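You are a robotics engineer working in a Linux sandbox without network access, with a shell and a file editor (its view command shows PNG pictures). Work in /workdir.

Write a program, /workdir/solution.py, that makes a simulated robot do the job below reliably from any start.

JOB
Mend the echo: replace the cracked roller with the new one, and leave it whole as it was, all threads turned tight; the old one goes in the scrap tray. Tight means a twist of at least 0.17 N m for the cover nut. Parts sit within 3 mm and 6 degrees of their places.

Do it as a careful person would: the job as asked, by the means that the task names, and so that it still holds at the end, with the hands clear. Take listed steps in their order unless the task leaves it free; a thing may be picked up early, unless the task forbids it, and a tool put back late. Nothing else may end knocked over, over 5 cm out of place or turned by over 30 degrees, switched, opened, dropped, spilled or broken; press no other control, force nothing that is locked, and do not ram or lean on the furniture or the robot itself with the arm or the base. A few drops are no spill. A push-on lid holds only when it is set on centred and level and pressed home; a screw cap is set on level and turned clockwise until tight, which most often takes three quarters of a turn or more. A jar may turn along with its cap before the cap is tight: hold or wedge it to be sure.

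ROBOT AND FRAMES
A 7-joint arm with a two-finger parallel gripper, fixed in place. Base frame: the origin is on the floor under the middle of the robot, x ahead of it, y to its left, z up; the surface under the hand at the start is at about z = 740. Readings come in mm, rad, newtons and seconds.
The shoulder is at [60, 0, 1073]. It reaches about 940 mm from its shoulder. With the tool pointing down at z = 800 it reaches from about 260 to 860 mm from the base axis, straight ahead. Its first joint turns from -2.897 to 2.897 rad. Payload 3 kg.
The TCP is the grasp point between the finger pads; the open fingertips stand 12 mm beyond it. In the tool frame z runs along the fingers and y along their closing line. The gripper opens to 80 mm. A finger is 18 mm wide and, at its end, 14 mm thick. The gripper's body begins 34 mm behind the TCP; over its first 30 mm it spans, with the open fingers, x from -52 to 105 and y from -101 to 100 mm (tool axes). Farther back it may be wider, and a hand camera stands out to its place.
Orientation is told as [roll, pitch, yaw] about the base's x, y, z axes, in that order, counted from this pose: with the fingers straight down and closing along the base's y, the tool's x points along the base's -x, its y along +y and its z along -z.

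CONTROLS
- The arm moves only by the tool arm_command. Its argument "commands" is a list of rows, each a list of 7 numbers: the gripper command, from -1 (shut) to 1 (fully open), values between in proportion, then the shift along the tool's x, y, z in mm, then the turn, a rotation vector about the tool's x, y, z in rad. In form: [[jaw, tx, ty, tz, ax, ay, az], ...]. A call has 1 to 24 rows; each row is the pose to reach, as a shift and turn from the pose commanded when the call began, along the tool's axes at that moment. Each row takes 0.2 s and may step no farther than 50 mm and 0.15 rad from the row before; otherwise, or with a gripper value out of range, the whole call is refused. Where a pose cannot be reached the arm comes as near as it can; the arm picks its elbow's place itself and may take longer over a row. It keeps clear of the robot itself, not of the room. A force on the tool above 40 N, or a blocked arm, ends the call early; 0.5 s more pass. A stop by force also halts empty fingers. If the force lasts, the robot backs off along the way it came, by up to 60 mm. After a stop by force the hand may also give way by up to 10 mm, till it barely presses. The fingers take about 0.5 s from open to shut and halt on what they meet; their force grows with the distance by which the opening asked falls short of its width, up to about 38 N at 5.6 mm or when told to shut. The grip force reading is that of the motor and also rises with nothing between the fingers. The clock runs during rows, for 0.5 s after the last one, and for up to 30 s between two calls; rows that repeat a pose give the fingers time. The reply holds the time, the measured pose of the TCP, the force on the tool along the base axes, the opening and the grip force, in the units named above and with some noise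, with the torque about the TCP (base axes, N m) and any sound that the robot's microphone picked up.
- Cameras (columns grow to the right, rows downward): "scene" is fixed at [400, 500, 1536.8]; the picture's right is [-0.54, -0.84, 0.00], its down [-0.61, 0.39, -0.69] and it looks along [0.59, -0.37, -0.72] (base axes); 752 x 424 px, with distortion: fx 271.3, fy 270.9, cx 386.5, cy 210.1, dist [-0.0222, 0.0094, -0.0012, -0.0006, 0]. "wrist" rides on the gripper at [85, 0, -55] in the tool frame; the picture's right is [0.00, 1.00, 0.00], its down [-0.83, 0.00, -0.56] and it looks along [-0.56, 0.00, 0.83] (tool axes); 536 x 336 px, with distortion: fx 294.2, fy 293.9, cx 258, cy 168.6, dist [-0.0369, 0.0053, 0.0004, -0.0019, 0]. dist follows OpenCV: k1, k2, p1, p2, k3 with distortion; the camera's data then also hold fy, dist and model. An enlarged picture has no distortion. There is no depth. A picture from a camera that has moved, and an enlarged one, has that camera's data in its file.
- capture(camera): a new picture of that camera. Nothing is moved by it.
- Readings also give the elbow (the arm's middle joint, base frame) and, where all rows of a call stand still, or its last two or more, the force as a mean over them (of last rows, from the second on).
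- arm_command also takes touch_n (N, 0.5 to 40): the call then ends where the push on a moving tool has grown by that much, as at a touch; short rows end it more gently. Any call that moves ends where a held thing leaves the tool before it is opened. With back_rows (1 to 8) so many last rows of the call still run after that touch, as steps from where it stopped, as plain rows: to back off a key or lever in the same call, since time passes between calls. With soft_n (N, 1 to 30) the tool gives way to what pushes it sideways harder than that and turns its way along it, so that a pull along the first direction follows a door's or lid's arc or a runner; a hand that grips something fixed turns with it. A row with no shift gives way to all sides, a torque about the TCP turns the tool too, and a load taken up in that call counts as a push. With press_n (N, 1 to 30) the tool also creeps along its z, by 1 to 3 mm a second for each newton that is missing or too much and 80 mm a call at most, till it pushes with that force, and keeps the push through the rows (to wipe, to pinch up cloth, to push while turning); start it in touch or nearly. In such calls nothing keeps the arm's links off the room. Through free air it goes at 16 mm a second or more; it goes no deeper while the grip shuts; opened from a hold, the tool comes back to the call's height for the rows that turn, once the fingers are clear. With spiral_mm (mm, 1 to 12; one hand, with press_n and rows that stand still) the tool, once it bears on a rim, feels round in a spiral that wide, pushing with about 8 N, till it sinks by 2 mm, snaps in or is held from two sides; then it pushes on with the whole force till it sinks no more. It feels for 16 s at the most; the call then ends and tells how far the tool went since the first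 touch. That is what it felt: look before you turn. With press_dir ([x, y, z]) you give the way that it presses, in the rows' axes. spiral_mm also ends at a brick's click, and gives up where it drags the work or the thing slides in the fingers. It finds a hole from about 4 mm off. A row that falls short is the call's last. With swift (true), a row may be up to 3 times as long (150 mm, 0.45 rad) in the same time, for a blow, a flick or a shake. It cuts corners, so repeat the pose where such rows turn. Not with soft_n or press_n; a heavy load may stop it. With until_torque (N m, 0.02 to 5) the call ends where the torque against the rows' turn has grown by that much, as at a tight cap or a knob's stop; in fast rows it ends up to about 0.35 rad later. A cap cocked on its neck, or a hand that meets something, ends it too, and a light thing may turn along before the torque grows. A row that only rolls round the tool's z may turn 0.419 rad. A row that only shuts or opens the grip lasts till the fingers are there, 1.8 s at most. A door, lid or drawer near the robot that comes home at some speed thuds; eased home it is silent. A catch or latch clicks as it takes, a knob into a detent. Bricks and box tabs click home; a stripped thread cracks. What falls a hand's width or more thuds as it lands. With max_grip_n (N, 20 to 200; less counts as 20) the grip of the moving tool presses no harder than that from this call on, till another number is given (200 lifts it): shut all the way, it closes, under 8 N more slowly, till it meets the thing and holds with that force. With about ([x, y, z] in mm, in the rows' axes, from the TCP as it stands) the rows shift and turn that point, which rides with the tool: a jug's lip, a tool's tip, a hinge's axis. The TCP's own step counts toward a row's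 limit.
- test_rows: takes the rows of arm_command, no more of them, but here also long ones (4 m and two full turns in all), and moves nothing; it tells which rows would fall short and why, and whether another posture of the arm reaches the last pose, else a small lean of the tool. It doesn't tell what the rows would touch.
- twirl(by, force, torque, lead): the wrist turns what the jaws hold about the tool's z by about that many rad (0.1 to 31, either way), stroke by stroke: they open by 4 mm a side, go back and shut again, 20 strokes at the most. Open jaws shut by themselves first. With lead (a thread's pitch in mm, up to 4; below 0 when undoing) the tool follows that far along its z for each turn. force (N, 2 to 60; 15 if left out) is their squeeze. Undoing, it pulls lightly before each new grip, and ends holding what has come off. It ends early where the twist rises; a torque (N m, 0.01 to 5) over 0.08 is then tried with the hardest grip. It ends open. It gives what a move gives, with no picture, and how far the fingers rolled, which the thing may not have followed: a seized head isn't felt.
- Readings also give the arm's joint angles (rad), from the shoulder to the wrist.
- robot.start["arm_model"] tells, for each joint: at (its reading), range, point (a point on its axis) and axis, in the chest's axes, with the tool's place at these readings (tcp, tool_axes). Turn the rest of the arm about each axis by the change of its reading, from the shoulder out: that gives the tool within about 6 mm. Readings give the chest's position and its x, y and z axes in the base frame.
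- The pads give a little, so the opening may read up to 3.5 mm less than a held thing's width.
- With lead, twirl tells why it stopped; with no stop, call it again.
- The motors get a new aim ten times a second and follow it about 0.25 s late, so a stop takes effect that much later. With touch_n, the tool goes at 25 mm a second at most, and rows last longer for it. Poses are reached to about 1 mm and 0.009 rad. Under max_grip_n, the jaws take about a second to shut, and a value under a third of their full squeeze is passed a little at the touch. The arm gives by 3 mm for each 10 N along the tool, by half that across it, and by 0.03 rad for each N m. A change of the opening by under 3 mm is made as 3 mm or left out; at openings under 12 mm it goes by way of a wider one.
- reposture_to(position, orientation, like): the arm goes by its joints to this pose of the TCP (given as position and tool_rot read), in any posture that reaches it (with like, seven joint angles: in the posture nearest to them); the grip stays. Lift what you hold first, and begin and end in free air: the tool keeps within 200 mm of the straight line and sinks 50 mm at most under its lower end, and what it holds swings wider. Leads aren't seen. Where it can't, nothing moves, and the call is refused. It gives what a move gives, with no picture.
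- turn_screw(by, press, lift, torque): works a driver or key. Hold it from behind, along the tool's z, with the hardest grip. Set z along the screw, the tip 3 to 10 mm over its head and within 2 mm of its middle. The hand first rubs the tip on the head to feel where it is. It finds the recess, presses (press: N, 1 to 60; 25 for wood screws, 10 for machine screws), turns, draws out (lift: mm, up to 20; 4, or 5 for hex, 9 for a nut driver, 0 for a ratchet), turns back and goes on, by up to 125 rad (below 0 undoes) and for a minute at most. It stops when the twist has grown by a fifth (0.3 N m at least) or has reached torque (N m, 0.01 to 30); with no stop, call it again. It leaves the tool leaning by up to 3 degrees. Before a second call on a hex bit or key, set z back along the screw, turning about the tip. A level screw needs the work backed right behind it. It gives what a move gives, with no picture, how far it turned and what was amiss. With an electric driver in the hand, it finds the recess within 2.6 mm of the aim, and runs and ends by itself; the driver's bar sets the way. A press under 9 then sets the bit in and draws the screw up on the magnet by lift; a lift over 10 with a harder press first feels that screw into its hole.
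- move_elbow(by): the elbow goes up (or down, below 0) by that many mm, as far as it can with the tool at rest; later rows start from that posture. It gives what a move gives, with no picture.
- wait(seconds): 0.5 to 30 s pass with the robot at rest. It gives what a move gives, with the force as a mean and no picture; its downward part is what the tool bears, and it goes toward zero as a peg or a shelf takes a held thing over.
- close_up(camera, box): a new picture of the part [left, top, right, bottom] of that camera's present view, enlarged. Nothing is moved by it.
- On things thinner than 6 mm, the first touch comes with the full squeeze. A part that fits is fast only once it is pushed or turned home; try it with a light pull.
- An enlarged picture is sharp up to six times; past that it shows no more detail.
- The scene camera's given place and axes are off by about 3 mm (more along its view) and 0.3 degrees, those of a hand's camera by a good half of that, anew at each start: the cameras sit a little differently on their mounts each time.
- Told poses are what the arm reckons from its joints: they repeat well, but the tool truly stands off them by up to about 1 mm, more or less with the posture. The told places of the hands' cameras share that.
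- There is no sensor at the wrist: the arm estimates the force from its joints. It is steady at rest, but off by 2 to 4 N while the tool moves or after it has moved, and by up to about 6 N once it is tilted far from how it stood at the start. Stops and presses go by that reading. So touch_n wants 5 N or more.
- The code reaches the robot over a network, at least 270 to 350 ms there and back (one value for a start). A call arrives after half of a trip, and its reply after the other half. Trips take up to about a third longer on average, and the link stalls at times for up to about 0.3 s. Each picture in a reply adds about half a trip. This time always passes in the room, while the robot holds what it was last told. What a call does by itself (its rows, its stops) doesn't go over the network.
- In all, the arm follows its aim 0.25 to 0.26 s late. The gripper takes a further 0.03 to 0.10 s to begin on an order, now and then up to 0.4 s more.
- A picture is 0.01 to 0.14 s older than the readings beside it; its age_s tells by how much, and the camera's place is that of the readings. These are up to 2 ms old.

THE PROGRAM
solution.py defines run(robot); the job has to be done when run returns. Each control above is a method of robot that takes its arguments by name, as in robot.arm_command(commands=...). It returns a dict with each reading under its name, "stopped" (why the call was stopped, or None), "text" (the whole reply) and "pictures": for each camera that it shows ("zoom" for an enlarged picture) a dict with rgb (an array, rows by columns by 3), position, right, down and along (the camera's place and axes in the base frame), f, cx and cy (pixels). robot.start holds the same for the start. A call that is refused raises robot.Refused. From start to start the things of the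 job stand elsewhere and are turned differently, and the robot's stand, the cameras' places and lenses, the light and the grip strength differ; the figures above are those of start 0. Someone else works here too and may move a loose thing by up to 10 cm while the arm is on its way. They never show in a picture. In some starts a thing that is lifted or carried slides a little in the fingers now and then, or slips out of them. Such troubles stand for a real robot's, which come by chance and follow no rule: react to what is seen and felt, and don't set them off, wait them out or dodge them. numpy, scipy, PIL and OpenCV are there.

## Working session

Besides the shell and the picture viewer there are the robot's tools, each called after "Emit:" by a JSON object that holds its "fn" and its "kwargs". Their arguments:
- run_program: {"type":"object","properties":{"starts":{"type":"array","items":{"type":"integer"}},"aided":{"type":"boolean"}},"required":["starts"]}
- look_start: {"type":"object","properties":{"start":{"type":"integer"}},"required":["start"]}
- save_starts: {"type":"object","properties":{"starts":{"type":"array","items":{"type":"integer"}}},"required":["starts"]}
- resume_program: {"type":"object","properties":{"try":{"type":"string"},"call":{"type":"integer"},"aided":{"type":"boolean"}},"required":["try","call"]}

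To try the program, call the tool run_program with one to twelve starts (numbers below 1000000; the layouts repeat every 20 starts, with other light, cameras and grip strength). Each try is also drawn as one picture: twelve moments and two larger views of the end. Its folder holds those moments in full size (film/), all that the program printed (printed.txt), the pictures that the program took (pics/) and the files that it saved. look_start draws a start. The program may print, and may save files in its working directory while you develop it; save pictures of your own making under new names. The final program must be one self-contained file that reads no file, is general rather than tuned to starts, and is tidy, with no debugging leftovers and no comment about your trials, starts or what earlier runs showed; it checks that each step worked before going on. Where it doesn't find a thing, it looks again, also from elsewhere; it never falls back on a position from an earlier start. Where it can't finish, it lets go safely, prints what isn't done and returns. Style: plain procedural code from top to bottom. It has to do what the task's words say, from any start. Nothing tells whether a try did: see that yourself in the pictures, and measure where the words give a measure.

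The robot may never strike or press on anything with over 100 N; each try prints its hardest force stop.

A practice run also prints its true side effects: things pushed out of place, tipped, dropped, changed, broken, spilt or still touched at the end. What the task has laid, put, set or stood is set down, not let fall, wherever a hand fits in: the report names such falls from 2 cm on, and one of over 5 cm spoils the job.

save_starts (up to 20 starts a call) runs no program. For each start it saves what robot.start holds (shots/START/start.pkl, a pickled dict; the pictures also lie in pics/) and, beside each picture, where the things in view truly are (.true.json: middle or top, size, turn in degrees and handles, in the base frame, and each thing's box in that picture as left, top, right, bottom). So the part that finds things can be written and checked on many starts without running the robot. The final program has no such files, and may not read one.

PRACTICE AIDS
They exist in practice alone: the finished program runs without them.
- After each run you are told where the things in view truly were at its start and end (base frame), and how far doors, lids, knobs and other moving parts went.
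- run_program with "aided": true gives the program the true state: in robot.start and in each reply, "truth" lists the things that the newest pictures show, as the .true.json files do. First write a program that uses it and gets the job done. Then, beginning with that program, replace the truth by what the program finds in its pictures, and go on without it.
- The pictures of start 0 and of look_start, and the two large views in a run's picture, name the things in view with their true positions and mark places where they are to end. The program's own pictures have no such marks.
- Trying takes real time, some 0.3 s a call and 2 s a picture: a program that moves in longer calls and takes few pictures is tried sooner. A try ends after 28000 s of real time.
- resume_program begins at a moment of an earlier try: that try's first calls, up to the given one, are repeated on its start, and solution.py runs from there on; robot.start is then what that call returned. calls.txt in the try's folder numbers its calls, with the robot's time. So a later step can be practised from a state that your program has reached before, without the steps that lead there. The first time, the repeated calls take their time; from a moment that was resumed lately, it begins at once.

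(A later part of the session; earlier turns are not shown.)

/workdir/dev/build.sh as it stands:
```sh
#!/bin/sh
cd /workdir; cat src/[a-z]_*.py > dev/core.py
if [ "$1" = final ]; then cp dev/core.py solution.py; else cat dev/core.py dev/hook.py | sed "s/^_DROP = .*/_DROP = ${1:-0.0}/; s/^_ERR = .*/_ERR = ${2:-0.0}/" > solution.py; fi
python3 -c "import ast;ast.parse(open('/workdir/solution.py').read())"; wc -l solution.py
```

Emit:
{"fn": "run_program", "kwargs": {"starts": [21,22,25,26,30,33]}}

```text
start 21: the program ran to its end; ended at 864 s after 292 calls; force stops 0; side effects: none; picture: runs/046_start21/film.png
truly, at the start (base frame, mm): tape echo middle [631.0, 260.0, 794.0], turned -34.0 degrees; new roller middle [574.0, 113.0, 747.0], turned -79.0 degrees; head cover middle [620.0, 244.0, 826.0], turned -34.0 degrees; cover nut middle [539.0, 299.0, 844.0], turned -34.0 degrees; cover nut middle [701.0, 189.0, 844.0], turned -34.0 degrees; scrap tray top [799.0, 99.0, 744.0], turned -45.0 degrees; caddy middle [293.0, 434.0, 766.0], turned -45.0 degrees; head cleaner bottle middle [269.0, 643.0, 780.0], turned -45.0 degrees
truly, at the end (base frame, mm): tape echo middle [630.0, 260.0, 794.0], turned -34.0 degrees; new roller middle [574.0, 113.0, 747.0], turned -79.0 degrees; head cover middle [620.0, 244.0, 826.0], turned -34.0 degrees; cover nut middle [611.0, 314.0, 809.0], turned -152.0 degrees; cover nut middle [701.0, 189.0, 844.0], turned -34.0 degrees; scrap tray top [799.0, 99.0, 744.0], turned -45.0 degrees; echo leaflet middle [874.0, 389.0, 873.0], turned -41.0 degrees; scrap tray middle [799.0, 99.0, 753.0], turned -45.0 degrees; caddy middle [277.0, 446.0, 766.0], turned -45.0 degrees
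[289 t=848.1] The new roller is in, the echo is closed and the cracked roller is in the scrap tray.

start 22: the program ran to its end; ended at 727 s after 261 calls; force stops 0; side effects: none; picture: runs/046_start22/film.png
truly, at the start (base frame, mm): tape echo middle [621.0, 154.0, 794.0], turned -44.0 degrees; new roller middle [504.0, 99.0, 747.0], turned -32.0 degrees; head cover middle [607.0, 140.0, 826.0], turned -44.0 degrees; cover nut middle [537.0, 209.0, 844.0], turned -44.0 degrees; cover nut middle [677.0, 72.0, 844.0], turned -44.0 degrees; scrap tray top [799.0, 28.0, 744.0], turned -45.0 degrees
truly, at the end (base frame, mm): tape echo middle [620.0, 154.0, 794.0], turned -44.0 degrees; new roller middle [504.0, 99.0, 747.0], turned -32.0 degrees; head cover middle [606.0, 140.0, 826.0], turned -44.0 degrees; cover nut middle [610.0, 209.0, 809.0], turned 89.0 degrees; cover nut middle [677.0, 72.0, 844.0], turned -44.0 degrees; scrap tray top [799.0, 28.0, 744.0], turned -45.0 degrees; echo leaflet middle [854.0, 318.0, 873.0], turned -35.0 degrees; scrap tray middle [799.0, 28.0, 753.0], turned -45.0 degrees; caddy middle [293.0, 363.0, 766.0], turned -45.0 degrees
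[258 t=711.5] The new roller is in, the echo is closed and the cracked roller is in the scrap tray.

start 25: the program ran to its end; ended at 975 s after 331 calls; force stops 0; side effects: none; picture: runs/046_start25/film.png
truly, at the start (base frame, mm): tape echo middle [616.0, 295.0, 794.0], turned -45.0 degrees; new roller middle [509.0, 153.0, 747.0], turned 70.0 degrees; head cover middle [602.0, 282.0, 826.0], turned -45.0 degrees; cover nut middle [533.0, 351.0, 844.0], turned -45.0 degrees; cover nut middle [671.0, 212.0, 844.0], turned -45.0 degrees; scrap tray top [834.0, 134.0, 744.0], turned -45.0 degrees
truly, at the end (base frame, mm): tape echo middle [616.0, 296.0, 794.0], turned -45.0 degrees; new roller middle [509.0, 153.0, 747.0], turned 70.0 degrees; head cover middle [602.0, 283.0, 826.0], turned -45.0 degrees; cover nut middle [751.0, 49.0, 747.0], turned -114.0 degrees; cover nut middle [672.0, 214.0, 844.0], turned -45.0 degrees; scrap tray top [834.0, 134.0, 744.0], turned -45.0 degrees; scrap tray middle [834.0, 134.0, 753.0], turned -45.0 degrees; echo leaflet middle [870.0, 391.0, 873.0], turned -48.0 degrees
), **options))
         ~~~~~~~~~~~~~~~~~~~^^^^^^^^^^^^^^^^^^^^^^^^^^^^^^^^^^^^^^^^^^^^^^^^^^^^
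  File "solution.py", line 1573, in call
    if len(_LOG) > _MAXCALLS: raise RuntimeError('too many calls')
                              ^^^^^^^^^^^^^^^^^^^^^^^^^^^^^^^^^^^^
RuntimeError: too many calls

start 26: the program ran to its end; ended at 918 s after 331 calls; force stops 0; side effects: none; picture: runs/046_start26/film.png
truly, at the start (base frame, mm): tape echo middle [536.0, 388.0, 794.0], turned -1.0 degrees; new roller middle [564.0, 141.0, 747.0], turned -152.0 degrees; head cover middle [535.0, 369.0, 826.0], turned -1.0 degrees; cover nut middle [437.0, 371.0, 844.0], turned -1.0 degrees; cover nut middle [633.0, 367.0, 844.0], turned -1.0 degrees; scrap tray top [693.0, 205.0, 744.0], turned -45.0 degrees
truly, at the end (base frame, mm): tape echo middle [535.0, 388.0, 794.0], turned -1.0 degrees; head cover middle [535.0, 368.0, 826.0], turned 0.0 degrees; cover nut middle [601.0, 493.0, 747.0], turned 173.0 degrees; cover nut middle [633.0, 367.0, 844.0], turned -1.0 degrees; scrap tray top [693.0, 205.0, 744.0], turned -45.0 degrees; echo leaflet middle [746.0, 548.0, 873.0], turned -45.0 degrees; scrap tray middle [693.0, 205.0, 753.0], turned -45.0 degrees; caddy middle [187.0, 540.0, 766.0], turned -45.0 degrees; caddy leaflet middle [420.0, 872.0, 873.0], turned -45.0 degrees
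), **options))
         ~~~~~~~~~~~~~~~~~~~^^^^^^^^^^^^^^^^^^^^^^^^^^^^^^^^^^^^^^^^^^^^^^^^^^^^
  File "solution.py", line 1573, in call
    if len(_LOG) > _MAXCALLS: raise RuntimeError('too many calls')
                              ^^^^^^^^^^^^^^^^^^^^^^^^^^^^^^^^^^^^
RuntimeError: too many calls

start 30: the program ran to its end; ended at 763 s after 281 calls; force stops 0; side effects: none; picture: runs/046_start30/film.png
truly, at the start (base frame, mm): tape echo middle [545.0, 135.0, 794.0], turned -24.0 degrees; new roller middle [442.0, 293.0, 747.0], turned -52.0 degrees; head cover middle [537.0, 117.0, 826.0], turned -24.0 degrees; cover nut middle [447.0, 157.0, 844.0], turned -24.0 degrees; cover nut middle [626.0, 78.0, 844.0], turned -24.0 degrees; scrap tray top [799.0, 28.0, 744.0], turned -45.0 degrees; caddy middle [293.0, 363.0, 766.0], turned -45.0 degrees
truly, at the end (base frame, mm): tape echo middle [544.0, 135.0, 794.0], turned -24.0 degrees; new roller middle [442.0, 293.0, 747.0], turned -52.0 degrees; head cover middle [536.0, 117.0, 826.0], turned -24.0 degrees; cover nut middle [515.0, 183.0, 809.0], turned 178.0 degrees; cover nut middle [626.0, 78.0, 844.0], turned -24.0 degrees; scrap tray top [799.0, 28.0, 744.0], turned -45.0 degrees; caddy middle [293.0, 363.0, 766.0], turned -45.0 degrees; echo leaflet middle [817.0, 288.0, 873.0], turned -41.0 degrees; scrap tray middle [799.0, 28.0, 753.0], turned -45.0 degrees
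[278 t=747.4] The new roller is in, the echo is closed and the cracked roller is in the scrap tray.

start 33: the program ran to its end; ended at 978 s after 331 calls; force stops 0; side effects: none; picture: runs/046_start33/film.png
truly, at the start (base frame, mm): tape echo middle [586.0, 143.0, 794.0], turned -37.0 degrees; new roller middle [434.0, 279.0, 747.0], turned 34.0 degrees; head cover middle [574.0, 127.0, 826.0], turned -37.0 degrees; cover nut middle [496.0, 187.0, 844.0], turned -37.0 degrees; cover nut middle [652.0, 68.0, 844.0], turned -37.0 degrees; scrap tray top [765.0, 20.0, 744.0], turned 148.0 degrees; scrap tray middle [765.0, 20.0, 753.0], turned 148.0 degrees; echo leaflet middle [824.0, 280.0, 873.0], turned -52.0 degrees
truly, at the end (base frame, mm): tape echo middle [585.0, 143.0, 794.0], turned -37.0 degrees; new roller middle [434.0, 279.0, 747.0], turned 34.0 degrees; head cover middle [574.0, 127.0, 826.0], turned -37.0 degrees; cover nut middle [484.0, 255.0, 750.0], turned 32.0 degrees; cover nut middle [652.0, 68.0, 844.0], turned -37.0 degrees; scrap tray top [765.0, 20.0, 744.0], turned 148.0 degrees; echo leaflet middle [824.0, 280.0, 873.0], turned -52.0 degrees; scrap tray middle [765.0, 20.0, 753.0], turned 148.0 degrees; caddy middle [285.0, 380.0, 766.0], turned -42.0 degrees
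), **options))
         ~~~~~~~~~~~~~~~~~~~^^^^^^^^^^^^^^^^^^^^^^^^^^^^^^^^^^^^^^^^^^^^^^^^^^^^
  File "solution.py", line 1573, in call
    if len(_LOG) > _MAXCALLS: raise RuntimeError('too many calls')
                              ^^^^^^^^^^^^^^^^^^^^^^^^^^^^^^^^^^^^
RuntimeError: too many calls
```

```bash
cd /workdir; for r in 21 22 25 26 30 33; do echo == $r; grep "Trying\|INJECT\|===\|choose_\|Not done" runs/046_start$r/log.txt | grep -v '!!' | uniq -f2 | cut -c1-130 | head -40; done
```

```text
== 21
[67 t=155.4] === round 0
[67 t=155.4]   choose_grasp cover nut 9.6 [0.  0.  8.5] 0.46 0.0 23 23.0
[77 t=188.5]    INJECT wall [-141.  -28.] 815.0
[94 t=254.8]   choose_grasp cover nut 1052.0 [0.  0.  8.5] 1.91 0.0 23 23.0
[94 t=254.8]   choose_drag [-141.17  -28.07  747.5 ] 50 [-50.  30.   0.] 1.91 0.75
[107 t=297.8] Trying again: there was no room to take the cover nut
[120 t=339.8]   choose_grasp cover nut 49.5 [-3.51  2.81  9.  ] 1.82 0.75 23 23.0
[138 t=392.7] === done 0
[138 t=392.7] === round 1
[138 t=392.7]   choose_grasp cover nut 9.4 [0.  0.  8.5] 0.46 0.0 23 23.0
[148 t=426.0]    INJECT deck [-78.  33.] 855.0
[165 t=492.4]   choose_grasp cover nut 195.8 [0.  0.  4.5] 0.7 0.0 27 15.0
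[173 t=520.4]   choose_place cover nut 26.3 [497.5  526.74 754.89] 0.69 0.0
[182 t=539.5]   choose_grasp cover nut 24.5 [0. 0. 3.] 2.15 0.0 24 23.0
[190 t=570.6]   choose_place cover nut 16.1 [541.84 509.1  756.45] 2.33 0.73
[201 t=594.7]   choose_grasp cover nut 1.1 [0.  0.  8.5] -0.36 0.0 23 23.0
[218 t=639.4] === done 1
[218 t=639.4] === round 2
[218 t=639.4]   choose_grasp cover nut 9.4 [0.  0.  8.5] 0.46 0.0 23 23.0
[228 t=673.7]    INJECT wall [-138.  -35.] 815.0
[245 t=736.7]   choose_grasp cover nut 1055.0 [0.  0.  8.5] 1.93 0.0 23 23.0
[245 t=736.7]   choose_drag [-137.27  -36.39  747.5 ] 52 [-50.  40.   0.] 1.92 0.85
[259 t=783.2] Trying again: there was no room to take the cover nut
[272 t=814.4]   choose_grasp cover nut 3.1 [0.  0.  8.5] -1.07 0.0 23 23.0
[289 t=848.1] === done 2
== 22
[67 t=150.7] === round 0
[67 t=150.7]   choose_grasp cover nut 9.4 [0.  0.  8.5] 0.43 0.0 23 23.0
[77 t=184.0]    INJECT wall [100.  98.] 815.0
[95 t=250.3]   choose_grasp cover nut 1047.1 [0.  0.  8.5] 0.58 0.32 23 23.0
[95 t=250.3]   choose_drag [ 97.78  97.79 747.5 ] 1048 [ 70. -20.   0.] 0.58 0.0
[103 t=282.3]   choose_place cover nut 13.7 [713.89 -79.42 756.2 ] 0.64 0.32
[113 t=302.7]   choose_grasp cover nut 0.7 [0.  0.  8.5] 0.4 0.0 23 23.0
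[130 t=336.2] === done 0
[130 t=336.2] === round 1
[130 t=336.2]   choose_grasp cover nut 9.4 [0.  0.  8.5] 0.43 0.0 23 23.0
[140 t=368.3]    INJECT deck [50. 20.] 865.0
[157 t=433.6]   choose_grasp cover nut 110.7 [-3.85 -2.32 10.  ] 0.35 0.32 23 23.0
[165 t=463.3]   choose_place cover nut 12.3 [519.44 -40.09 760.9 ] 0.35 0.32
[175 t=482.9]   choose_grasp cover nut 0.1 [0.  0.  8.5] 0.36 0.0 23 23.0
[192 t=516.8] === done 1
[192 t=516.8] === round 2
[192 t=516.8]   choose_grasp cover nut 9.4 [0.  0.  8.5] 0.44 0.0 23 23.0
[202 t=546.9]    INJECT wall [-27.  96.] 805.0
[221 t=617.7]   choose_grasp cover nut 102.8 [ 3.12  3.24 10.  ] 0.42 0.6 23 23.0
[230 t=650.9]   choose_place cover nut 12.2 [531.18 428.94 757.2 ] 0.31 0.6
[241 t=677.8]   choose_grasp cover nut 0.1 [0.  0.  8.5] 0.33 0.0 23 23.0
[258 t=711.5] === done 2
== 25
[71 t=157.5] === round 0
[71 t=157.5]   choose_grasp cover nut 9.4 [0.  0.  8.5] 0.34 0.0 23 23.0
[81 t=188.3]    INJECT wall [-139.   56.] 820.0
[104 t=278.3]   choose_grasp cover nut 105.7 [-2.71  3.59 11.5 ] 1.5 0.75 23 23.0
[111 t=317.0] Trying again: the fingers met something on their way down
[131 t=375.5]   choose_grasp cover nut 135.7 [-2.72  3.59 11.5 ] 1.5 0.75 23 23.0
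[138 t=393.1] Trying again: the fingers met something on their way down
[157 t=450.0]   choose_grasp cover nut 165.7 [-2.72  3.59 11.5 ] 1.5 0.75 23 23.0
[164 t=467.0] Trying again: the fingers met something on their way down
[183 t=524.1]   choose_grasp cover nut 195.7 [-2.72  3.59 11.5 ] 1.5 0.75 23 23.0
[190 t=541.5] Trying again: the fingers met something on their way down
[209 t=599.1]   choose_grasp cover nut 227.7 [-2.23  3.91  8.5 ] 1.37 0.75 23 23.0
[218 t=621.0]   choose_place cover nut 21.1 [412.05 284.25 756.42] 1.68 0.75
[229 t=644.3]   choose_grasp cover nut 0.8 [0.  0.  8.5] 0.24 0.0 23 23.0
[246 t=678.2] === done 0
[246 t=678.2] === round 1
[246 t=678.2]   choose_grasp cover nut 9.4 [0.  0.  8.5] 0.34 0.0 23 23.0
[256 t=711.3]    INJECT deck [-83.  35.] 850.0
[273 t=776.1]   choose_grasp cover nut 196.0 [0.  0.  4.5] -0.33 0.2 27 15.0
[281 t=806.4] Trying again: the cover nut does not come loose
[300 t=863.6]   choose_grasp cover nut 143.0 [0. 0. 6.] 0.1 0.32 26 15.0
[308 t=907.3]   choose_place cover nut 24.0 [747.37  43.97 758.99] 0.2 0.0
[317 t=925.3]   choose_grasp cover nut 56.3 [0. 0. 9.] 1.73 -0.2 23 23.0
[325 t=958.5]   choose_place cover nut 55.8 [745.68  48.76 765.52] 2.81 0.95
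[331 t=974.4] Not done: too many calls. Not in place: cover nut, new roller
== 26
[67 t=162.9] === round 0
[67 t=162.9]   choose_grasp cover nut 9.7 [0.  0.  8.5] 0.65 0.0 23 23.0
[77 t=197.2]    INJECT wall [138.  -4.] 820.0
[94 t=263.7]   choose_grasp cover nut 1062.8 [0.  0.  8.5] -0.45 0.0 23 23.0
[94 t=263.7]   choose_drag [138.44  -4.75 747.5 ] 1058 [ 60. -10.   0.] -0.45 0.0
[100 t=290.4] Trying again: the fingers met something on their way down
[113 t=320.5]   choose_grasp cover nut 1079.4 [ 4.34 -1.2   8.5 ] -0.83 0.0 23 23.0
[113 t=320.5]   choose_drag [138.91  -5.43 747.5 ] 1064 [ 60. -10.   0.] -0.83 0.0
[120 t=340.3] Trying again: the fingers met something on their way down
[133 t=372.0]   choose_grasp cover nut 1092.8 [0.  0.  8.5] -0.44 0.0 23 23.0
[133 t=372.0]   choose_drag [138.92  -5.2  747.5 ] 1080 [ 60. -10.   0.] -0.57 0.95
[139 t=388.5] Trying again: the fingers met something on their way down
[152 t=418.7]   choose_grasp cover nut 1121.4 [ 4.34 -1.2   8.5 ] -0.83 0.0 23 23.0
[152 t=418.7]   choose_drag [138.68  -5.17 747.5 ] 1080 [ 60. -10.   0.] -0.56 0.95
[159 t=437.6] Trying again: the fingers met something on their way down
[172 t=469.5]   choose_grasp cover nut 1122.6 [0.  0.  8.5] -0.57 0.32 23 23.0
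[172 t=469.5]   choose_drag [139.09  -5.46 747.5 ] 1080 [ 60. -10.   0.] -0.57 0.95
[181 t=494.5]   choose_place cover nut 17.0 [432.99 192.7  758.7 ] -0.48 0.33
[192 t=519.5]   choose_grasp cover nut 0.1 [0.  0.  8.5] 0.43 0.0 23 23.0
[209 t=553.4] === done 0
[209 t=553.4] === round 1
[209 t=553.4]   choose_grasp cover nut 10.2 [0.  0.  8.5] 0.92 0.0 23 23.0
[219 t=587.1]    INJECT deck [-34.  45.] 835.0
[236 t=652.6]   choose_grasp cover nut 6.9 [0.  0.  8.5] 0.81 0.0 23 23.0
[253 t=694.5] === done 1
[253 t=694.5] === round 2
[253 t=694.5]   choose_grasp cover nut 9.8 [0.  0.  8.5] 0.66 0.0 23 23.0
[263 t=728.5]    INJECT wall [ 65. 101.] 815.0
[276 t=774.4]   choose_grasp cover nut 1058.6 [0.  0.  8.5] 0.95 0.0 23 23.0
[276 t=774.4]   choose_drag [ 64.76 100.06 747.5 ] 1051 [-70. 100.   0.] 0.95 0.0
[282 t=801.9] Trying again: the fingers met something on their way down
[295 t=829.2]   choose_grasp cover nut 1079.3 [1.2  4.34 8.5 ] 0.56 0.0 23 23.0
[295 t=829.2]   choose_drag [ 65.26  99.81 747.5 ] 1058 [-70. 100.   0.] 0.56 0.0
[301 t=846.1] Trying again: the fingers met something on their way down
[314 t=873.6]   choose_grasp cover nut 1088.6 [0.  0.  8.5] 0.96 0.0 23 23.0
[314 t=873.6]   choose_drag [ 64.94  99.83 747.5 ] 1067 [-70. 100.   0.] 0.83 0.45
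[320 t=890.1] Trying again: the fingers met something on their way down
[331 t=917.7] Not done: too many calls. Not in place: cover nut, new roller
== 30
[67 t=145.1] === round 0
[67 t=145.1]   choose_grasp cover nut 9.5 [0.  0.  8.5] 0.51 0.0 23 23.0
[77 t=175.7]    INJECT wall [-84.  94.] 805.0
[95 t=239.9]   choose_grasp cover nut 103.8 [1.83 4.11 8.5 ] 0.63 0.75 23 23.0
[104 t=272.6]   choose_place cover nut 17.5 [527.74 427.28 756.46] 0.57 0.71
[115 t=297.0]   choose_grasp cover nut 2.3 [0.  0.  8.5] -0.63 0.0 24 23.0
[132 t=326.2] === done 0
[132 t=326.2] === round 1
[132 t=326.2]   choose_grasp cover nut 9.5 [0.  0.  8.5] 0.51 0.0 23 23.0
[142 t=357.4]    INJECT deck [-43.  21.] 835.0
[159 t=421.7]   choose_grasp cover nut 215.3 [1.7  4.17 3.  ] 0.83 0.0 26 15.0
[167 t=449.9]   choose_place cover nut 27.0 [515.   446.94 753.5 ] 0.79 -0.0
[176 t=470.3]   choose_grasp cover nut 31.9 [0.  0.  4.5] 0.41 0.0 23 23.0
[184 t=497.5]   choose_place cover nut 41.7 [499.4  458.2  758.06] 1.55 -0.45
[196 t=520.5]   choose_grasp cover nut 0.1 [0.  0.  8.5] 0.35 0.0 23 23.0
[213 t=564.1] === done 1
[213 t=564.1] === round 2
[213 t=564.1]   choose_grasp cover nut 9.7 [0.  0.  8.5] 0.64 0.0 23 23.0
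[223 t=595.0]    INJECT wall [-69.  94.] 805.0
[241 t=658.6]   choose_grasp cover nut 103.9 [1.81 4.12 8.5 ] 0.65 0.75 23 23.0
[250 t=691.7]   choose_place cover nut 17.0 [522.53 422.32 757.  ] 0.57 0.75
[261 t=716.4]   choose_grasp cover nut 1.4 [0.  0.  8.5] -0.49 0.0 23 23.0
[278 t=747.4] === done 2
== 33
[67 t=152.1] === round 0
[67 t=152.1]   choose_grasp cover nut 9.3 [0.  0.  8.5] 0.42 0.0 23 23.0
[77 t=174.6]    INJECT wall [135.   5.] 820.0
[94 t=240.9]   choose_grasp cover nut 1057.2 [0.  0.  8.5] -0.76 0.0 23 23.0
[94 t=240.9]   choose_drag [134.96   4.69 747.5 ] 1046 [ -10. -130.    0.] -0.89 0.85
[101 t=269.4] Trying again: the fingers met something on their way down
[114 t=299.2]   choose_grasp cover nut 1082.4 [ 3.59 -2.71  8.5 ] -0.75 0.6 23 23.0
[114 t=299.2]   choose_drag [135.31   3.83 747.5 ] 1046 [ -10. -130.    0.] -0.88 0.85
[124 t=325.6]   choose_place cover nut 10.8 [641.51 -81.55 756.49] -0.71 0.6
[135 t=347.9]   choose_grasp cover nut 1.3 [0.  0.  8.5] 1.19 0.0 23 23.0
[152 t=382.4] === done 0
[152 t=382.4] === round 1
[152 t=382.4]   choose_grasp cover nut 9.6 [0.  0.  8.5] 0.55 0.0 23 23.0
[162 t=414.0]    INJECT deck [-21.  42.] 835.0
[180 t=480.4]   choose_grasp cover nut 15.8 [ 0.  0. 10.] 0.6 0.0 23 23.0
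[188 t=508.1] Trying again: the cover nut slipped out of the fingers
[211 t=591.4]   choose_grasp cover nut 15.8 [ 0.  0. 10.] 0.6 0.0 23 23.0
[228 t=633.9] === done 1
[228 t=633.9] === round 2
[228 t=633.9]   choose_grasp cover nut 9.3 [0.  0.  8.5] 0.42 0.0 23 23.0
[238 t=667.4]    INJECT wall [-133.   35.] 820.0
[255 t=731.3]   choose_grasp cover nut 1067.1 [0.  0.  8.5] 1.97 0.0 23 23.0
[255 t=731.3]   choose_drag [-133.63   34.55  747.5 ] 1042 [-30.  60.   0.] 1.96 0.95
[262 t=761.6] Trying again: the fingers met something on their way down
[275 t=790.3]   choose_grasp cover nut 1079.7 [-3.59  2.71  8.5 ] 1.97 0.75 23 23.0
[275 t=790.3]   choose_drag [-133.9    34.67  747.5 ] 1037 [-40.  70.   0.] 1.96 0.85
[285 t=818.5]   choose_place cover nut 16.9 [558.93 386.91 756.42] 2.16 0.74
[286 t=823.7] Trying again: the cover nut slipped out of the fingers
[309 t=910.3]   choose_grasp cover nut 1217.5 [0. 0. 6.] 1.95 0.75 27 15.0
[309 t=910.3]   choose_drag [-142.51   20.69  750.72] 28 [-30.  80.   0.] 1.42 0.6
[322 t=952.5] Trying again: there was no room to take the cover nut
[331 t=977.0] Not done: too many calls. Not in place: cover nut, new roller
```

```bash
cd /workdir && dev/build.sh final && cp solution.py solution_final_b.py && diff solution_final_a.py solution.py; python3 -m pyflakes solution.py 2>/dev/null; awk 'length>120' solution.py | wc -l; grep -n "open(\|pickle\|truth\|_DROP" solution.py
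```

```text
1556 solution.py
37a38
> PITCHES = (0.0, 0.2, -0.2, 0.32, -0.32, -0.42, 0.45, 0.6, 0.75)
688a690,701
> def times_tried(item, yaw, pitch):
>     return sum(abs(np.sin(yaw - a)) < 0.3 and abs(pitch - b) < 0.15 for a, b in misses_near(item, item.middle))
> 
> 
> def wall_between_pads(item, tcps, yaw, pitch):
>     """How many mm of a round part's wall lie between the pads."""
>     depths = np.linspace(*item.part.wall, 21)
>     line = item.middle + np.outer(item.part.height / 2 - depths, item.axes[:, 2])
>     x, _, z = np.moveaxis((line - tcps[:, None]) @ tool_axes(yaw, pitch), -1, 0)
>     return ((abs(x) < 8) & (z < 11)).mean(-1) * np.ptp(depths)
> 
> 
694c707
<     aside, lift = np.reshape(np.meshgrid(asides, (0.0, 1.5, 3.0, 4.5, 6.0)), (2, -1))
---
>     aside, lift = np.reshape(np.meshgrid(asides, (-1.5, 0.0, 1.5, 3.0, 4.5, 6.0)), (2, -1))
698c711
<         for pitch in (0.0, 0.2, -0.2, 0.32, -0.32, -0.42, 0.45, 0.6, 0.75):
---
>         for pitch in PITCHES:
701,702c714
<             tried = sum(abs(np.sin(yaw - a)) < 0.3 and abs(pitch - b) < 0.15 for a, b in misses_near(item, item.middle))
<             cost = 12 * abs(pitch) + 1.5 * (span - width) + 30 * tried
---
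>             cost = 12 * abs(pitch) + 1.5 * (span - width) + 30 * times_tried(item, yaw, pitch)
706a719,720
>             if part is not COVER and width == part.width:
>                 cost += 30 * np.maximum(0, 5.5 - wall_between_pads(item, tcps, yaw, pitch))
708c722
<                 costs = cost + 3 * (lift + 10 - play) + 6.5 * np.sqrt(abs(aside))
---
>                 costs = cost + 3 * (abs(lift) + 10 - play) + 6.5 * np.sqrt(abs(aside))
741c755
<             costs += 5 * abs(wrist_turn(yaw, tcps) - wrist_turn(S.angles[2], S.position)) + tilt_cost(level - pitch)
---
>             costs += 5 * abs(wrist_turn(yaw, tcps) - wrist_turn(S.angles[2], S.position)) + 2 * tilt_cost(level - pitch)
764,765c778,779
<     """The best way to slide the cover to where the hand has room to take it: shift, TCP, yaw and pitch."""
<     maps, along, options = clearance_maps(item), yaw_of(item.axes), []
---
>     """The best way to slide a part, with the fingertips on its top, to where the hand has room to take it."""
>     part, maps, options = item.part, clearance_maps(item), []
767,768c781,784
<     outline = item.middle + surface_of(COVER, 8.0) @ item.axes.T
<     costs = hand_cost(maps, item.middle + COVER.grip * UP + shifts, along, 0.0, COVER.width + 10)
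---
>     outline = item.middle + surface_of(part, part.radius / 3) @ item.axes.T
>     yaws = np.array([yaw for yaw, _, _ in closing_lines(item)])
>     costs = np.min([hand_cost(maps, item.middle + part.grip * UP + shifts, yaw, 0.0, part.width + 10)
>                     for yaw in yaws[::6]], axis=0)
771,778c787,797
<     shift = shifts[np.argmin(costs)]
<     for yaw in (along - np.pi / 2, along + np.pi / 2):
<         for pitch in (0.0, 0.2, -0.2, 0.32, -0.32, 0.45, 0.6):
<             tcp = item.middle + COVER.height / 2 * UP - 12 * tool_axes(yaw, pitch)[:, 2] + 9 * abs(np.sin(pitch)) * UP
<             cost = hand_cost(maps, np.array([tcp, tcp + shift]), yaw, pitch, 60).sum() + 12 * abs(pitch)
<             options.append((cost, *tcp, yaw, pitch))
<     _, *tcp, yaw, pitch = min(options)
<     return shift, np.array(tcp), yaw, pitch
---
>     if part is not COVER:
>         costs -= 15 * echo_distance(item.middle + 10 * unit(shifts))
>     shift, top = shifts[np.argmin(costs)], at_height(item.middle, outline[:, 2].max())
>     yaws, opening = (yaws + [-np.pi / 2, np.pi / 2], 60.0) if part is COVER else (yaws, 0.0)
>     for yaw in yaws:
>         for pitch in (*PITCHES, -0.5, 0.85, 0.95):
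>             tcp = top - tool_axes(yaw, pitch) @ (-8 * np.sign(pitch), 0, 12)
>             cost = hand_cost(maps, np.array([tcp, tcp + shift]), yaw, pitch, opening).max() + 12 * abs(pitch)
>             options.append(SimpleNamespace(cost=cost + 30 * times_tried(item, yaw, pitch), shift=shift, tcp=tcp,
>                                            yaw=yaw, pitch=pitch, opening=opening))
>     return min(options, key=lambda option: option.cost)
913a933,937
> def is_hidden(point, yaw):
>     """Whether the echo hides a spot on the table from a hand that faces this way."""
>     return point[2] < DECK_Z and behind_echo(point + 300 * UP - 200 * heading(yaw), at_height(point, TABLE_Z))
> 
> 
919c943
<     return sorted(yaws, key=lambda yaw: behind_echo(point + 300 * UP - 200 * heading(yaw), at_height(point, TABLE_Z)))
---
>     return sorted(yaws, key=lambda yaw: is_hidden(point, yaw))
1063c1087
<     """The score, middle and axes of the pose near a part's last one that two close views confirm best."""
---
>     """The score, middle and axes of the pose near a part's last one that close views confirm best."""
1083,1084c1107,1108
<     """Look at a part closely from two sides and note how it lies. Tells whether it is there."""
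<     part, point = item.part, item.middle
---
>     """Look at a part from two sides, or from all if in doubt, and note how it lies. Tells whether it is there."""
>     part, point, views = item.part, item.middle, []
1086,1090c1110,1116
<     views = [look_at(point, yaw, height, part is not COVER) for yaw in view_yaws(point)[:2]]
<     score, middle, axes = best_pose(views, item)
<     if score < LEAST_SCORE or len(misses_near(item, middle)) > 4:
<         return False
<     if part is ROLLER and is_other_roller(views, item, middle, axes):
---
>     for yaws in np.split(np.array(view_yaws(point)), [2]):
>         views += [look_at(point, yaw, height, part is not COVER) for yaw in yaws]
>         score, middle, axes = best_pose(views, item)
>         needed = LEAST_SCORE + max(0.055 * (len(views) - 2), 0.03 * (len(misses_near(item, middle)) - 1))
>         if not 0.6 * LEAST_SCORE < score < needed:
>             break
>     if score < needed or (part is ROLLER and is_other_roller(views, item, middle, axes)):
1151c1177
<     return item.fast and on_pin(item) and abs(item.middle[2] - item.part.seat) < 3
---
>     return item.fast and not item.lost and on_pin(item) and abs(item.middle[2] - item.part.seat) < 3
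1165a1192,1196
> def is_hemmed_in(item):
>     """Whether a loose part lies on the deck with no room round it for the fingers."""
>     return not on_pin(item) and item.middle[2] > DECK_Z and choose_grasp(item).cost >= RULED_OUT
> 
> 
1178,1179c1209,1210
< def lower_round(tcp, yaw, pitch):
<     """Bring the open fingers down round a part."""
---
> def lower_round(tcp, yaw, pitch, slack=7.0):
>     """Bring the open fingers down round a part; they may stop so much higher."""
1182c1213
<     if np.linalg.norm(S.position - tcp) > 4:
---
>     if np.linalg.norm((S.position - tcp) / (4, 4, slack)) > 1:
1187c1218
<     """Take a last look from over a part and note its exact place."""
---
>     """Take a last look from over a part and note its exact place. One found twice in a place may just be hidden."""
1194,1197c1225,1229
<     elif score < 0.7 * LEAST_SCORE:
<         raise Setback(f'the {item.name} is not where it was')
<     else:
<         item.middle, item.axes = middle, axes
---
>     elif not is_hidden(item.middle, yaw):
>         if score >= 0.7 * LEAST_SCORE:
>             item.middle, item.axes = middle, axes
>         elif len(misses_near(item, item.middle)) < 2:
>             raise Setback(f'the {item.name} is not where it was')
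1211,1218c1243,1249
< def drag(item):
<     """Slide the cover into the open with the fingertips on its top."""
<     shift, tcp, yaw, pitch = choose_drag(item)
<     travel(tcp + 100 * UP, yaw, pitch, 60)
<     if move(tcp + 10 * UP, yaw, pitch, touch_n=10):
<         move(tcp - 5 * UP, yaw, pitch, touch_n=6)
<         move(S.position + shift, step=8, **pressing(7))
<         item.middle = item.middle + shift
---
> def drag(item, way):
>     """Slide a part into the open with the fingertips on its top."""
>     item.misses.append((item.middle, way.yaw, way.pitch))
>     travel(way.tcp + 120 * UP, way.yaw, way.pitch, way.opening)
>     if move(way.tcp + 10 * UP, way.yaw, way.pitch, touch_n=10):
>         move(way.tcp - 5 * UP, way.yaw, way.pitch, touch_n=6)
>         move(S.position + way.shift, step=8, **pressing(7))
1219a1251,1253
>     start, item.middle = item.middle, item.middle + way.shift
>     if not locate(item):
>         item.middle = start
1224,1226c1258,1262
<     if grip.cost >= RULED_OUT and item.part is COVER and item.middle[2] < TABLE_Z + 15:
<         drag(item)
<         raise Setback('there was no room to take the head cover')
---
>     if grip.cost >= RULED_OUT and item.middle[2] < TABLE_Z + 17:
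>         way = choose_drag(item)
>         if way.cost < RULED_OUT:
>             drag(item, way)
>             raise Setback(f'there was no room to take the {item.name}')
1234c1270
<     lower_round(tcp, yaw, grip.pitch)
---
>     lower_round(tcp, yaw, grip.pitch, 7 + max(0, item.part.grip - grip.offset[2]))
1464c1500
<     """Fit the cover and its nuts, and begin anew if the cover has left its place meanwhile."""
---
>     """Fit the cover and its nuts. Begin anew if the cover leaves its place, or hides or hems in a dropped nut."""
1468c1504,1507
<             bring(nut, lambda item: is_fitted(item) or not is_fitted(cover), fit)
---
>             with suppress(Missing):
>                 bring(nut, lambda item: is_fitted(item) or not is_fitted(cover) or is_hemmed_in(item), fit)
>             if not is_fitted(nut):
>                 break
0
```

Emit:
{"fn": "run_program", "kwargs": {"starts": [212,213,214,215,216,217,218,219,220,221,222,223]}}

```text
start 212: the program ran to its end; ended at 1999 s after 542 calls; force stops 0; side effects: none; picture: runs/047_start212/film.png
truly, at the start (base frame, mm): tape echo middle [590.0, 407.0, 794.0], turned -44.0 degrees; new roller middle [388.0, 383.0, 747.0], turned 180.0 degrees; head cover middle [576.0, 393.0, 826.0], turned -44.0 degrees; cover nut middle [506.0, 461.0, 844.0], turned -44.0 degrees; cover nut middle [647.0, 325.0, 844.0], turned -44.0 degrees; cracked roller middle [602.0, 368.0, 811.0], turned -44.0 degrees; scrap tray top [764.0, 276.0, 744.0], turned -45.0 degrees
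truly, at the end (base frame, mm): tape echo middle [590.0, 407.0, 794.0], turned -44.0 degrees; new roller middle [388.0, 383.0, 747.0], turned 180.0 degrees; head cover middle [576.0, 393.0, 826.0], turned -44.0 degrees; cover nut middle [506.0, 461.0, 844.0], turned -44.0 degrees; cover nut middle [647.0, 325.0, 844.0], turned -44.0 degrees; scrap tray top [764.0, 276.0, 744.0], turned -45.0 degrees; echo leaflet middle [793.0, 575.0, 873.0], turned -49.0 degrees; scrap tray middle [764.0, 276.0, 753.0], turned -45.0 degrees
  return _methods._mean(a, axis=axis, dtype=dtype,
  ret = ret.dtype.type(ret / rcount)
Trying again: the head cover does not come loose
Trying again: the head cover does not come loose
Trying again: the head cover does not come loose
Trying again: the head cover does not come loose
Trying again: the head cover does not come loose
Trying again: the head cover does not come loose
Trying again: the head cover does not come loose
Trying again: the head cover does not come loose
Trying again: the head cover does not come loose
Trying again: the head cover does not come loose
Trying again: the head cover does not come loose
Trying again: the head cover does not come loose
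Trying again: the head cover does not come loose
Trying again: the head cover does not come loose
Trying again: the head cover does not come loose
Trying again: the head cover does not come loose
Not done: the head cover could not be put in its place. Not in place: cover nut, cover nut, head cover, cracked roller, new roller

start 213: the program ran to its end; ended at 973 s after 428 calls; force stops 0; side effects: none; picture: runs/047_start213/film.png
truly, at the start (base frame, mm): tape echo middle [586.0, 143.0, 794.0], turned -37.0 degrees; new roller middle [434.0, 279.0, 747.0], turned 34.0 degrees; head cover middle [574.0, 127.0, 826.0], turned -37.0 degrees; cover nut middle [496.0, 187.0, 844.0], turned -37.0 degrees; cover nut middle [652.0, 68.0, 844.0], turned -37.0 degrees; scrap tray top [765.0, 20.0, 744.0], turned 148.0 degrees; caddy middle [293.0, 363.0, 766.0], turned -45.0 degrees
truly, at the end (base frame, mm): tape echo middle [585.0, 142.0, 794.0], turned -37.0 degrees; head cover middle [573.0, 126.0, 826.0], turned -37.0 degrees; cover nut middle [495.0, 186.0, 844.0], turned -91.0 degrees; cover nut middle [651.0, 67.0, 844.0], turned -61.0 degrees; cracked roller middle [769.0, 23.0, 751.0], turned 58.0 degrees; scrap tray top [765.0, 20.0, 744.0], turned 148.0 degrees; scrap tray middle [765.0, 20.0, 753.0], turned 148.0 degrees; echo leaflet middle [824.0, 280.0, 873.0], turned -52.0 degrees
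The new roller is in, the echo is closed and the cracked roller is in the scrap tray.

start 214: the program ran to its end; ended at 1063 s after 473 calls; force stops 0; side effects: none; picture: runs/047_start214/film.png
truly, at the start (base frame, mm): tape echo middle [586.0, 262.0, 794.0], turned -36.0 degrees; new roller middle [451.0, 146.0, 747.0], turned -24.0 degrees; head cover middle [574.0, 246.0, 826.0], turned -36.0 degrees; cover nut middle [495.0, 304.0, 844.0], turned -36.0 degrees; cover nut middle [653.0, 188.0, 844.0], turned -36.0 degrees; cracked roller middle [603.0, 225.0, 811.0], turned -36.0 degrees; scrap tray top [774.0, 109.0, 744.0], turned -79.0 degrees
truly, at the end (base frame, mm): tape echo middle [584.0, 260.0, 794.0], turned -37.0 degrees; head cover middle [572.0, 244.0, 826.0], turned -37.0 degrees; cover nut middle [494.0, 303.0, 844.0], turned -80.0 degrees; cover nut middle [651.0, 186.0, 844.0], turned 107.0 degrees; cracked roller middle [771.0, 113.0, 751.0], turned -34.0 degrees; scrap tray top [774.0, 109.0, 744.0], turned -79.0 degrees; scrap tray middle [774.0, 109.0, 753.0], turned -79.0 degrees; echo leaflet middle [867.0, 323.0, 873.0], turned -38.0 degrees
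The new roller is in, the echo is closed and the cracked roller is in the scrap tray.

start 215: the program ran to its end; ended at 974 s after 433 calls; force stops 0; side effects: none; picture: runs/047_start215/film.png
truly, at the start (base frame, mm): tape echo middle [465.0, 279.0, 794.0], turned -33.0 degrees; new roller middle [457.0, 21.0, 747.0], turned 147.0 degrees; head cover middle [454.0, 262.0, 826.0], turned -33.0 degrees; cover nut middle [372.0, 316.0, 844.0], turned -33.0 degrees; cover nut middle [536.0, 209.0, 844.0], turned -33.0 degrees; scrap tray top [577.0, 42.0, 744.0], turned -29.0 degrees; caddy middle [222.0, 434.0, 766.0], turned -45.0 degrees; scrap tray middle [577.0, 42.0, 753.0], turned -29.0 degrees; echo leaflet middle [745.0, 401.0, 873.0], turned -51.0 degrees
truly, at the end (base frame, mm): tape echo middle [464.0, 278.0, 794.0], turned -33.0 degrees; new roller middle [483.0, 242.0, 811.0], turned 176.0 degrees; head cover middle [454.0, 262.0, 826.0], turned -33.0 degrees; cover nut middle [371.0, 315.0, 844.0], turned 89.0 degrees; cover nut middle [535.0, 208.0, 844.0], turned -77.0 degrees; cracked roller middle [581.0, 47.0, 751.0], turned -74.0 degrees; scrap tray top [577.0, 42.0, 744.0], turned -29.0 degrees; scrap tray middle [577.0, 42.0, 753.0], turned -29.0 degrees
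The new roller is in, the echo is closed and the cracked roller is in the scrap tray.

start 216: the program ran to its end; ended at 1104 s after 469 calls; force stops 0; side effects: none; picture: runs/047_start216/film.png
truly, at the start (base frame, mm): tape echo middle [546.0, 460.0, 794.0], turned -9.0 degrees; new roller middle [311.0, 418.0, 747.0], turned -81.0 degrees; head cover middle [543.0, 440.0, 826.0], turned -9.0 degrees; cover nut middle [446.0, 456.0, 844.0], turned -9.0 degrees; cover nut middle [640.0, 425.0, 844.0], turned -9.0 degrees; scrap tray top [424.0, 238.0, 744.0], turned -76.0 degrees; caddy middle [222.0, 576.0, 766.0], turned -45.0 degrees
truly, at the end (base frame, mm): tape echo middle [546.0, 458.0, 794.0], turned -9.0 degrees; new roller middle [578.0, 433.0, 811.0], turned -43.0 degrees; head cover middle [543.0, 439.0, 826.0], turned -9.0 degrees; cover nut middle [446.0, 455.0, 844.0], turned -40.0 degrees; cover nut middle [639.0, 423.0, 844.0], turned -31.0 degrees; cracked roller middle [427.0, 242.0, 751.0], turned -32.0 degrees; scrap tray top [424.0, 238.0, 744.0], turned -76.0 degrees; scrap tray middle [424.0, 238.0, 753.0], turned -76.0 degrees
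Trying again: the cracked roller slipped out of the fingers
The new roller is in, the echo is closed and the cracked roller is in the scrap tray.

start 217: the program ran to its end; ended at 1058 s after 459 calls; force stops 0; side effects: none; picture: runs/047_start217/film.png
truly, at the start (base frame, mm): tape echo middle [178.0, 459.0, 794.0], turned 46.0 degrees; new roller middle [-28.0, 510.0, 747.0], turned -169.0 degrees; head cover middle [192.0, 446.0, 826.0], turned 46.0 degrees; cover nut middle [124.0, 375.0, 844.0], turned 46.0 degrees; cover nut middle [260.0, 516.0, 844.0], turned 46.0 degrees; scrap tray top [395.0, 585.0, 744.0], turned 0.0 degrees; caddy middle [-200.0, 464.0, 766.0], turned 0.0 degrees
truly, at the end (base frame, mm): tape echo middle [178.0, 458.0, 794.0], turned 46.0 degrees; head cover middle [192.0, 444.0, 826.0], turned 46.0 degrees; cover nut middle [261.0, 515.0, 844.0], turned -164.0 degrees; cracked roller middle [394.0, 589.0, 751.0], turned 45.0 degrees; scrap tray top [395.0, 585.0, 744.0], turned 0.0 degrees; scrap tray middle [395.0, 585.0, 753.0], turned 0.0 degrees; echo leaflet middle [198.0, 841.0, 873.0], turned 3.0 degrees
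The new roller is in, the echo is closed and the cracked roller is in the scrap tray.

start 218: the program ran to its end; ended at 982 s after 434 calls; force stops 0; side effects: none; picture: runs/047_start218/film.png
truly, at the start (base frame, mm): tape echo middle [542.0, 448.0, 794.0], turned -47.0 degrees; new roller middle [369.0, 410.0, 747.0], turned 36.0 degrees; head cover middle [528.0, 435.0, 826.0], turned -47.0 degrees; cover nut middle [461.0, 506.0, 844.0], turned -47.0 degrees; cover nut middle [595.0, 363.0, 844.0], turned -47.0 degrees; scrap tray top [656.0, 134.0, 744.0], turned 25.0 degrees; scrap tray middle [656.0, 134.0, 753.0], turned 25.0 degrees
truly, at the end (base frame, mm): tape echo middle [541.0, 446.0, 794.0], turned -47.0 degrees; head cover middle [526.0, 433.0, 826.0], turned -47.0 degrees; cover nut middle [460.0, 505.0, 844.0], turned -97.0 degrees; cover nut middle [593.0, 361.0, 844.0], turned 74.0 degrees; cracked roller middle [657.0, 140.0, 751.0], turned -80.0 degrees; scrap tray top [656.0, 134.0, 744.0], turned 25.0 degrees; scrap tray middle [656.0, 134.0, 753.0], turned 25.0 degrees
The new roller is in, the echo is closed and the cracked roller is in the scrap tray.

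start 219: the program ran to its end; ended at 983 s after 434 calls; force stops 0; side effects: none; picture: runs/047_start219/film.png
truly, at the start (base frame, mm): tape echo middle [743.0, 233.0, 794.0], turned -50.0 degrees; new roller middle [454.0, 199.0, 747.0], turned 30.0 degrees; head cover middle [728.0, 220.0, 826.0], turned -50.0 degrees; cover nut middle [666.0, 296.0, 844.0], turned -50.0 degrees; cover nut middle [791.0, 145.0, 844.0], turned -50.0 degrees; scrap tray top [580.0, 93.0, 744.0], turned 106.0 degrees; scrap tray middle [580.0, 93.0, 753.0], turned 106.0 degrees
truly, at the end (base frame, mm): tape echo middle [741.0, 232.0, 794.0], turned -50.0 degrees; new roller middle [750.0, 192.0, 811.0], turned 23.0 degrees; head cover middle [726.0, 220.0, 826.0], turned -50.0 degrees; cover nut middle [664.0, 295.0, 844.0], turned 82.0 degrees; cover nut middle [789.0, 144.0, 844.0], turned -86.0 degrees; cracked roller middle [582.0, 98.0, 751.0], turned -28.0 degrees; scrap tray top [580.0, 93.0, 744.0], turned 106.0 degrees; scrap tray middle [580.0, 93.0, 753.0], turned 106.0 degrees
The new roller is in, the echo is closed and the cracked roller is in the scrap tray.

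start 220: the program ran to its end; ended at 1108 s after 466 calls; force stops 0; side effects: none; picture: runs/047_start220/film.png
truly, at the start (base frame, mm): tape echo middle [600.0, 324.0, 794.0], turned -20.0 degrees; new roller middle [575.0, 16.0, 747.0], turned 74.0 degrees; head cover middle [593.0, 305.0, 826.0], turned -20.0 degrees; cover nut middle [501.0, 338.0, 844.0], turned -20.0 degrees; cover nut middle [685.0, 272.0, 844.0], turned -20.0 degrees; scrap tray top [728.0, 113.0, 744.0], turned -87.0 degrees; caddy middle [293.0, 434.0, 766.0], turned -45.0 degrees
truly, at the end (base frame, mm): tape echo middle [599.0, 323.0, 794.0], turned -19.0 degrees; new roller middle [626.0, 292.0, 811.0], turned 118.0 degrees; head cover middle [592.0, 304.0, 826.0], turned -19.0 degrees; cover nut middle [500.0, 336.0, 844.0], turned -45.0 degrees; cover nut middle [685.0, 272.0, 844.0], turned -40.0 degrees; cracked roller middle [734.0, 110.0, 751.0], turned -35.0 degrees; scrap tray top [728.0, 113.0, 744.0], turned -87.0 degrees; scrap tray middle [728.0, 113.0, 753.0], turned -87.0 degrees
The new roller is in, the echo is closed and the cracked roller is in the scrap tray.

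start 221: the program ran to its end; ended at 954 s after 433 calls; force stops 0; side effects: none; picture: runs/047_start221/film.png
truly, at the start (base frame, mm): tape echo middle [631.0, 260.0, 794.0], turned -34.0 degrees; new roller middle [574.0, 113.0, 747.0], turned -79.0 degrees; head cover middle [620.0, 244.0, 826.0], turned -34.0 degrees; cover nut middle [539.0, 299.0, 844.0], turned -34.0 degrees; cover nut middle [701.0, 189.0, 844.0], turned -34.0 degrees; scrap tray top [799.0, 99.0, 744.0], turned -45.0 degrees
truly, at the end (base frame, mm): tape echo middle [630.0, 259.0, 794.0], turned -34.0 degrees; head cover middle [618.0, 243.0, 826.0], turned -34.0 degrees; cover nut middle [538.0, 298.0, 844.0], turned -83.0 degrees; cover nut middle [699.0, 188.0, 844.0], turned 107.0 degrees; cracked roller middle [810.0, 94.0, 751.0], turned -120.0 degrees; scrap tray top [799.0, 99.0, 744.0], turned -45.0 degrees; scrap tray middle [799.0, 99.0, 753.0], turned -45.0 degrees; echo leaflet middle [874.0, 389.0, 873.0], turned -41.0 degrees
The new roller is in, the echo is closed and the cracked roller is in the scrap tray.

start 222: the program ran to its end; ended at 1017 s after 454 calls; force stops 0; side effects: none; picture: runs/047_start222/film.png
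truly, at the start (base frame, mm): tape echo middle [621.0, 154.0, 794.0], turned -44.0 degrees; new roller middle [504.0, 99.0, 747.0], turned -32.0 degrees; head cover middle [607.0, 140.0, 826.0], turned -44.0 degrees; cover nut middle [537.0, 209.0, 844.0], turned -44.0 degrees; cover nut middle [677.0, 72.0, 844.0], turned -44.0 degrees; cracked roller middle [633.0, 115.0, 811.0], turned -44.0 degrees; scrap tray top [799.0, 28.0, 744.0], turned -45.0 degrees
truly, at the end (base frame, mm): tape echo middle [620.0, 153.0, 794.0], turned -44.0 degrees; head cover middle [605.0, 140.0, 826.0], turned -44.0 degrees; cover nut middle [536.0, 208.0, 844.0], turned -77.0 degrees; cover nut middle [676.0, 71.0, 844.0], turned 96.0 degrees; cracked roller middle [796.0, 35.0, 751.0], turned 45.0 degrees; scrap tray top [799.0, 28.0, 744.0], turned -45.0 degrees; scrap tray middle [799.0, 28.0, 753.0], turned -45.0 degrees; echo leaflet middle [854.0, 318.0, 873.0], turned -35.0 degrees
The new roller is in, the echo is closed and the cracked roller is in the scrap tray.

start 223: the program ran to its end; ended at 1439 s after 574 calls; force stops 0; side effects: none; picture: runs/047_start223/film.png
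truly, at the start (base frame, mm): tape echo middle [528.0, 130.0, 794.0], turned -52.0 degrees; new roller middle [676.0, 237.0, 747.0], turned 88.0 degrees; head cover middle [512.0, 118.0, 826.0], turned -52.0 degrees; cover nut middle [452.0, 195.0, 844.0], turned -52.0 degrees; cover nut middle [573.0, 41.0, 844.0], turned -52.0 degrees; scrap tray top [799.0, 99.0, 744.0], turned -45.0 degrees; caddy middle [293.0, 434.0, 766.0], turned -45.0 degrees
truly, at the end (base frame, mm): tape echo middle [525.0, 129.0, 794.0], turned -51.0 degrees; head cover middle [510.0, 116.0, 826.0], turned -52.0 degrees; cover nut middle [449.0, 193.0, 844.0], turned 79.0 degrees; cover nut middle [571.0, 40.0, 844.0], turned -135.0 degrees; cracked roller middle [802.0, 103.0, 751.0], turned -60.0 degrees; scrap tray top [800.0, 99.0, 744.0], turned -45.0 degrees; scrap tray middle [800.0, 99.0, 753.0], turned -45.0 degrees; echo leaflet middle [822.0, 388.0, 873.0], turned -41.0 degrees
Trying again: the cover nut slipped out of the fingers
Trying again: the fingers met something on their way down
Trying again: the cover nut slipped out of the fingers
The new roller is in, the echo is closed and the cracked roller is in the scrap tray.
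```

```bash
cd /workdir && head -60 runs/047_start212/calls.txt | cut -c1-200; ls runs/047_start212/pics | head -40
```

```text
1 7.2 s arm_command
2 7.5 s capture
3 8.8 s move_elbow
4 9.8 s arm_command
5 10.1 s capture
6 11.4 s move_elbow
7 12.4 s arm_command
8 12.8 s capture
9 20.3 s move_elbow
10 22.1 s arm_command
11 22.5 s capture
12 28.2 s move_elbow
13 31.6 s arm_command
14 35.0 s arm_command
15 35.3 s capture
16 36.6 s move_elbow
17 38.5 s arm_command
18 38.9 s capture
19 40.1 s move_elbow
20 42.0 s arm_command
21 42.3 s capture
22 46.6 s move_elbow
23 50.2 s arm_command
24 53.9 s arm_command
25 54.2 s capture
26 56.8 s arm_command
27 57.1 s capture
28 60.5 s arm_command
29 60.8 s capture
30 64.5 s arm_command
31 64.8 s capture
32 69.5 s move_elbow
33 72.8 s arm_command
34 73.2 s close_up
35 76.7 s arm_command
36 77.0 s close_up
37 93.4 s arm_command
38 96.7 s arm_command
39 97.0 s close_up
40 101.2 s arm_command
41 105.0 s arm_command
42 105.4 s close_up
43 134.3 s arm_command
44 135.8 s move_elbow
45 140.5 s arm_command
46 140.8 s capture
47 144.2 s arm_command
48 144.6 s capture
49 148.2 s arm_command
50 151.4 s arm_command
51 151.8 s capture
52 156.0 s arm_command
53 160.0 s arm_command
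54 160.4 s capture
55 195.2 s arm_command
56 195.5 s close_up
57 198.9 s arm_command
58 199.2 s close_up
59 215.7 s arm_command
60 216.0 s close_up
000_scene.json
000_scene.png
000_wrist.json
000_wrist.png
003_wrist.json
003_wrist.png
006_wrist.json
006_wrist.png
010_wrist.json
010_wrist.png
014_wrist.json
014_wrist.png
020_wrist.json
020_wrist.png
023_wrist.json
023_wrist.png
027_wrist.json
027_wrist.png
033_wrist.json
033_wrist.png
035_wrist.json
035_wrist.png
038_wrist.json
038_wrist.png
040_wrist.json
040_wrist.png
044_zoom.json
044_zoom.png
047_zoom.json
047_zoom.png
051_zoom.json
051_zoom.png
055_zoom.json
055_zoom.png
060_wrist.json
060_wrist.png
063_wrist.json
063_wrist.png
066_wrist.json
066_wrist.png
```

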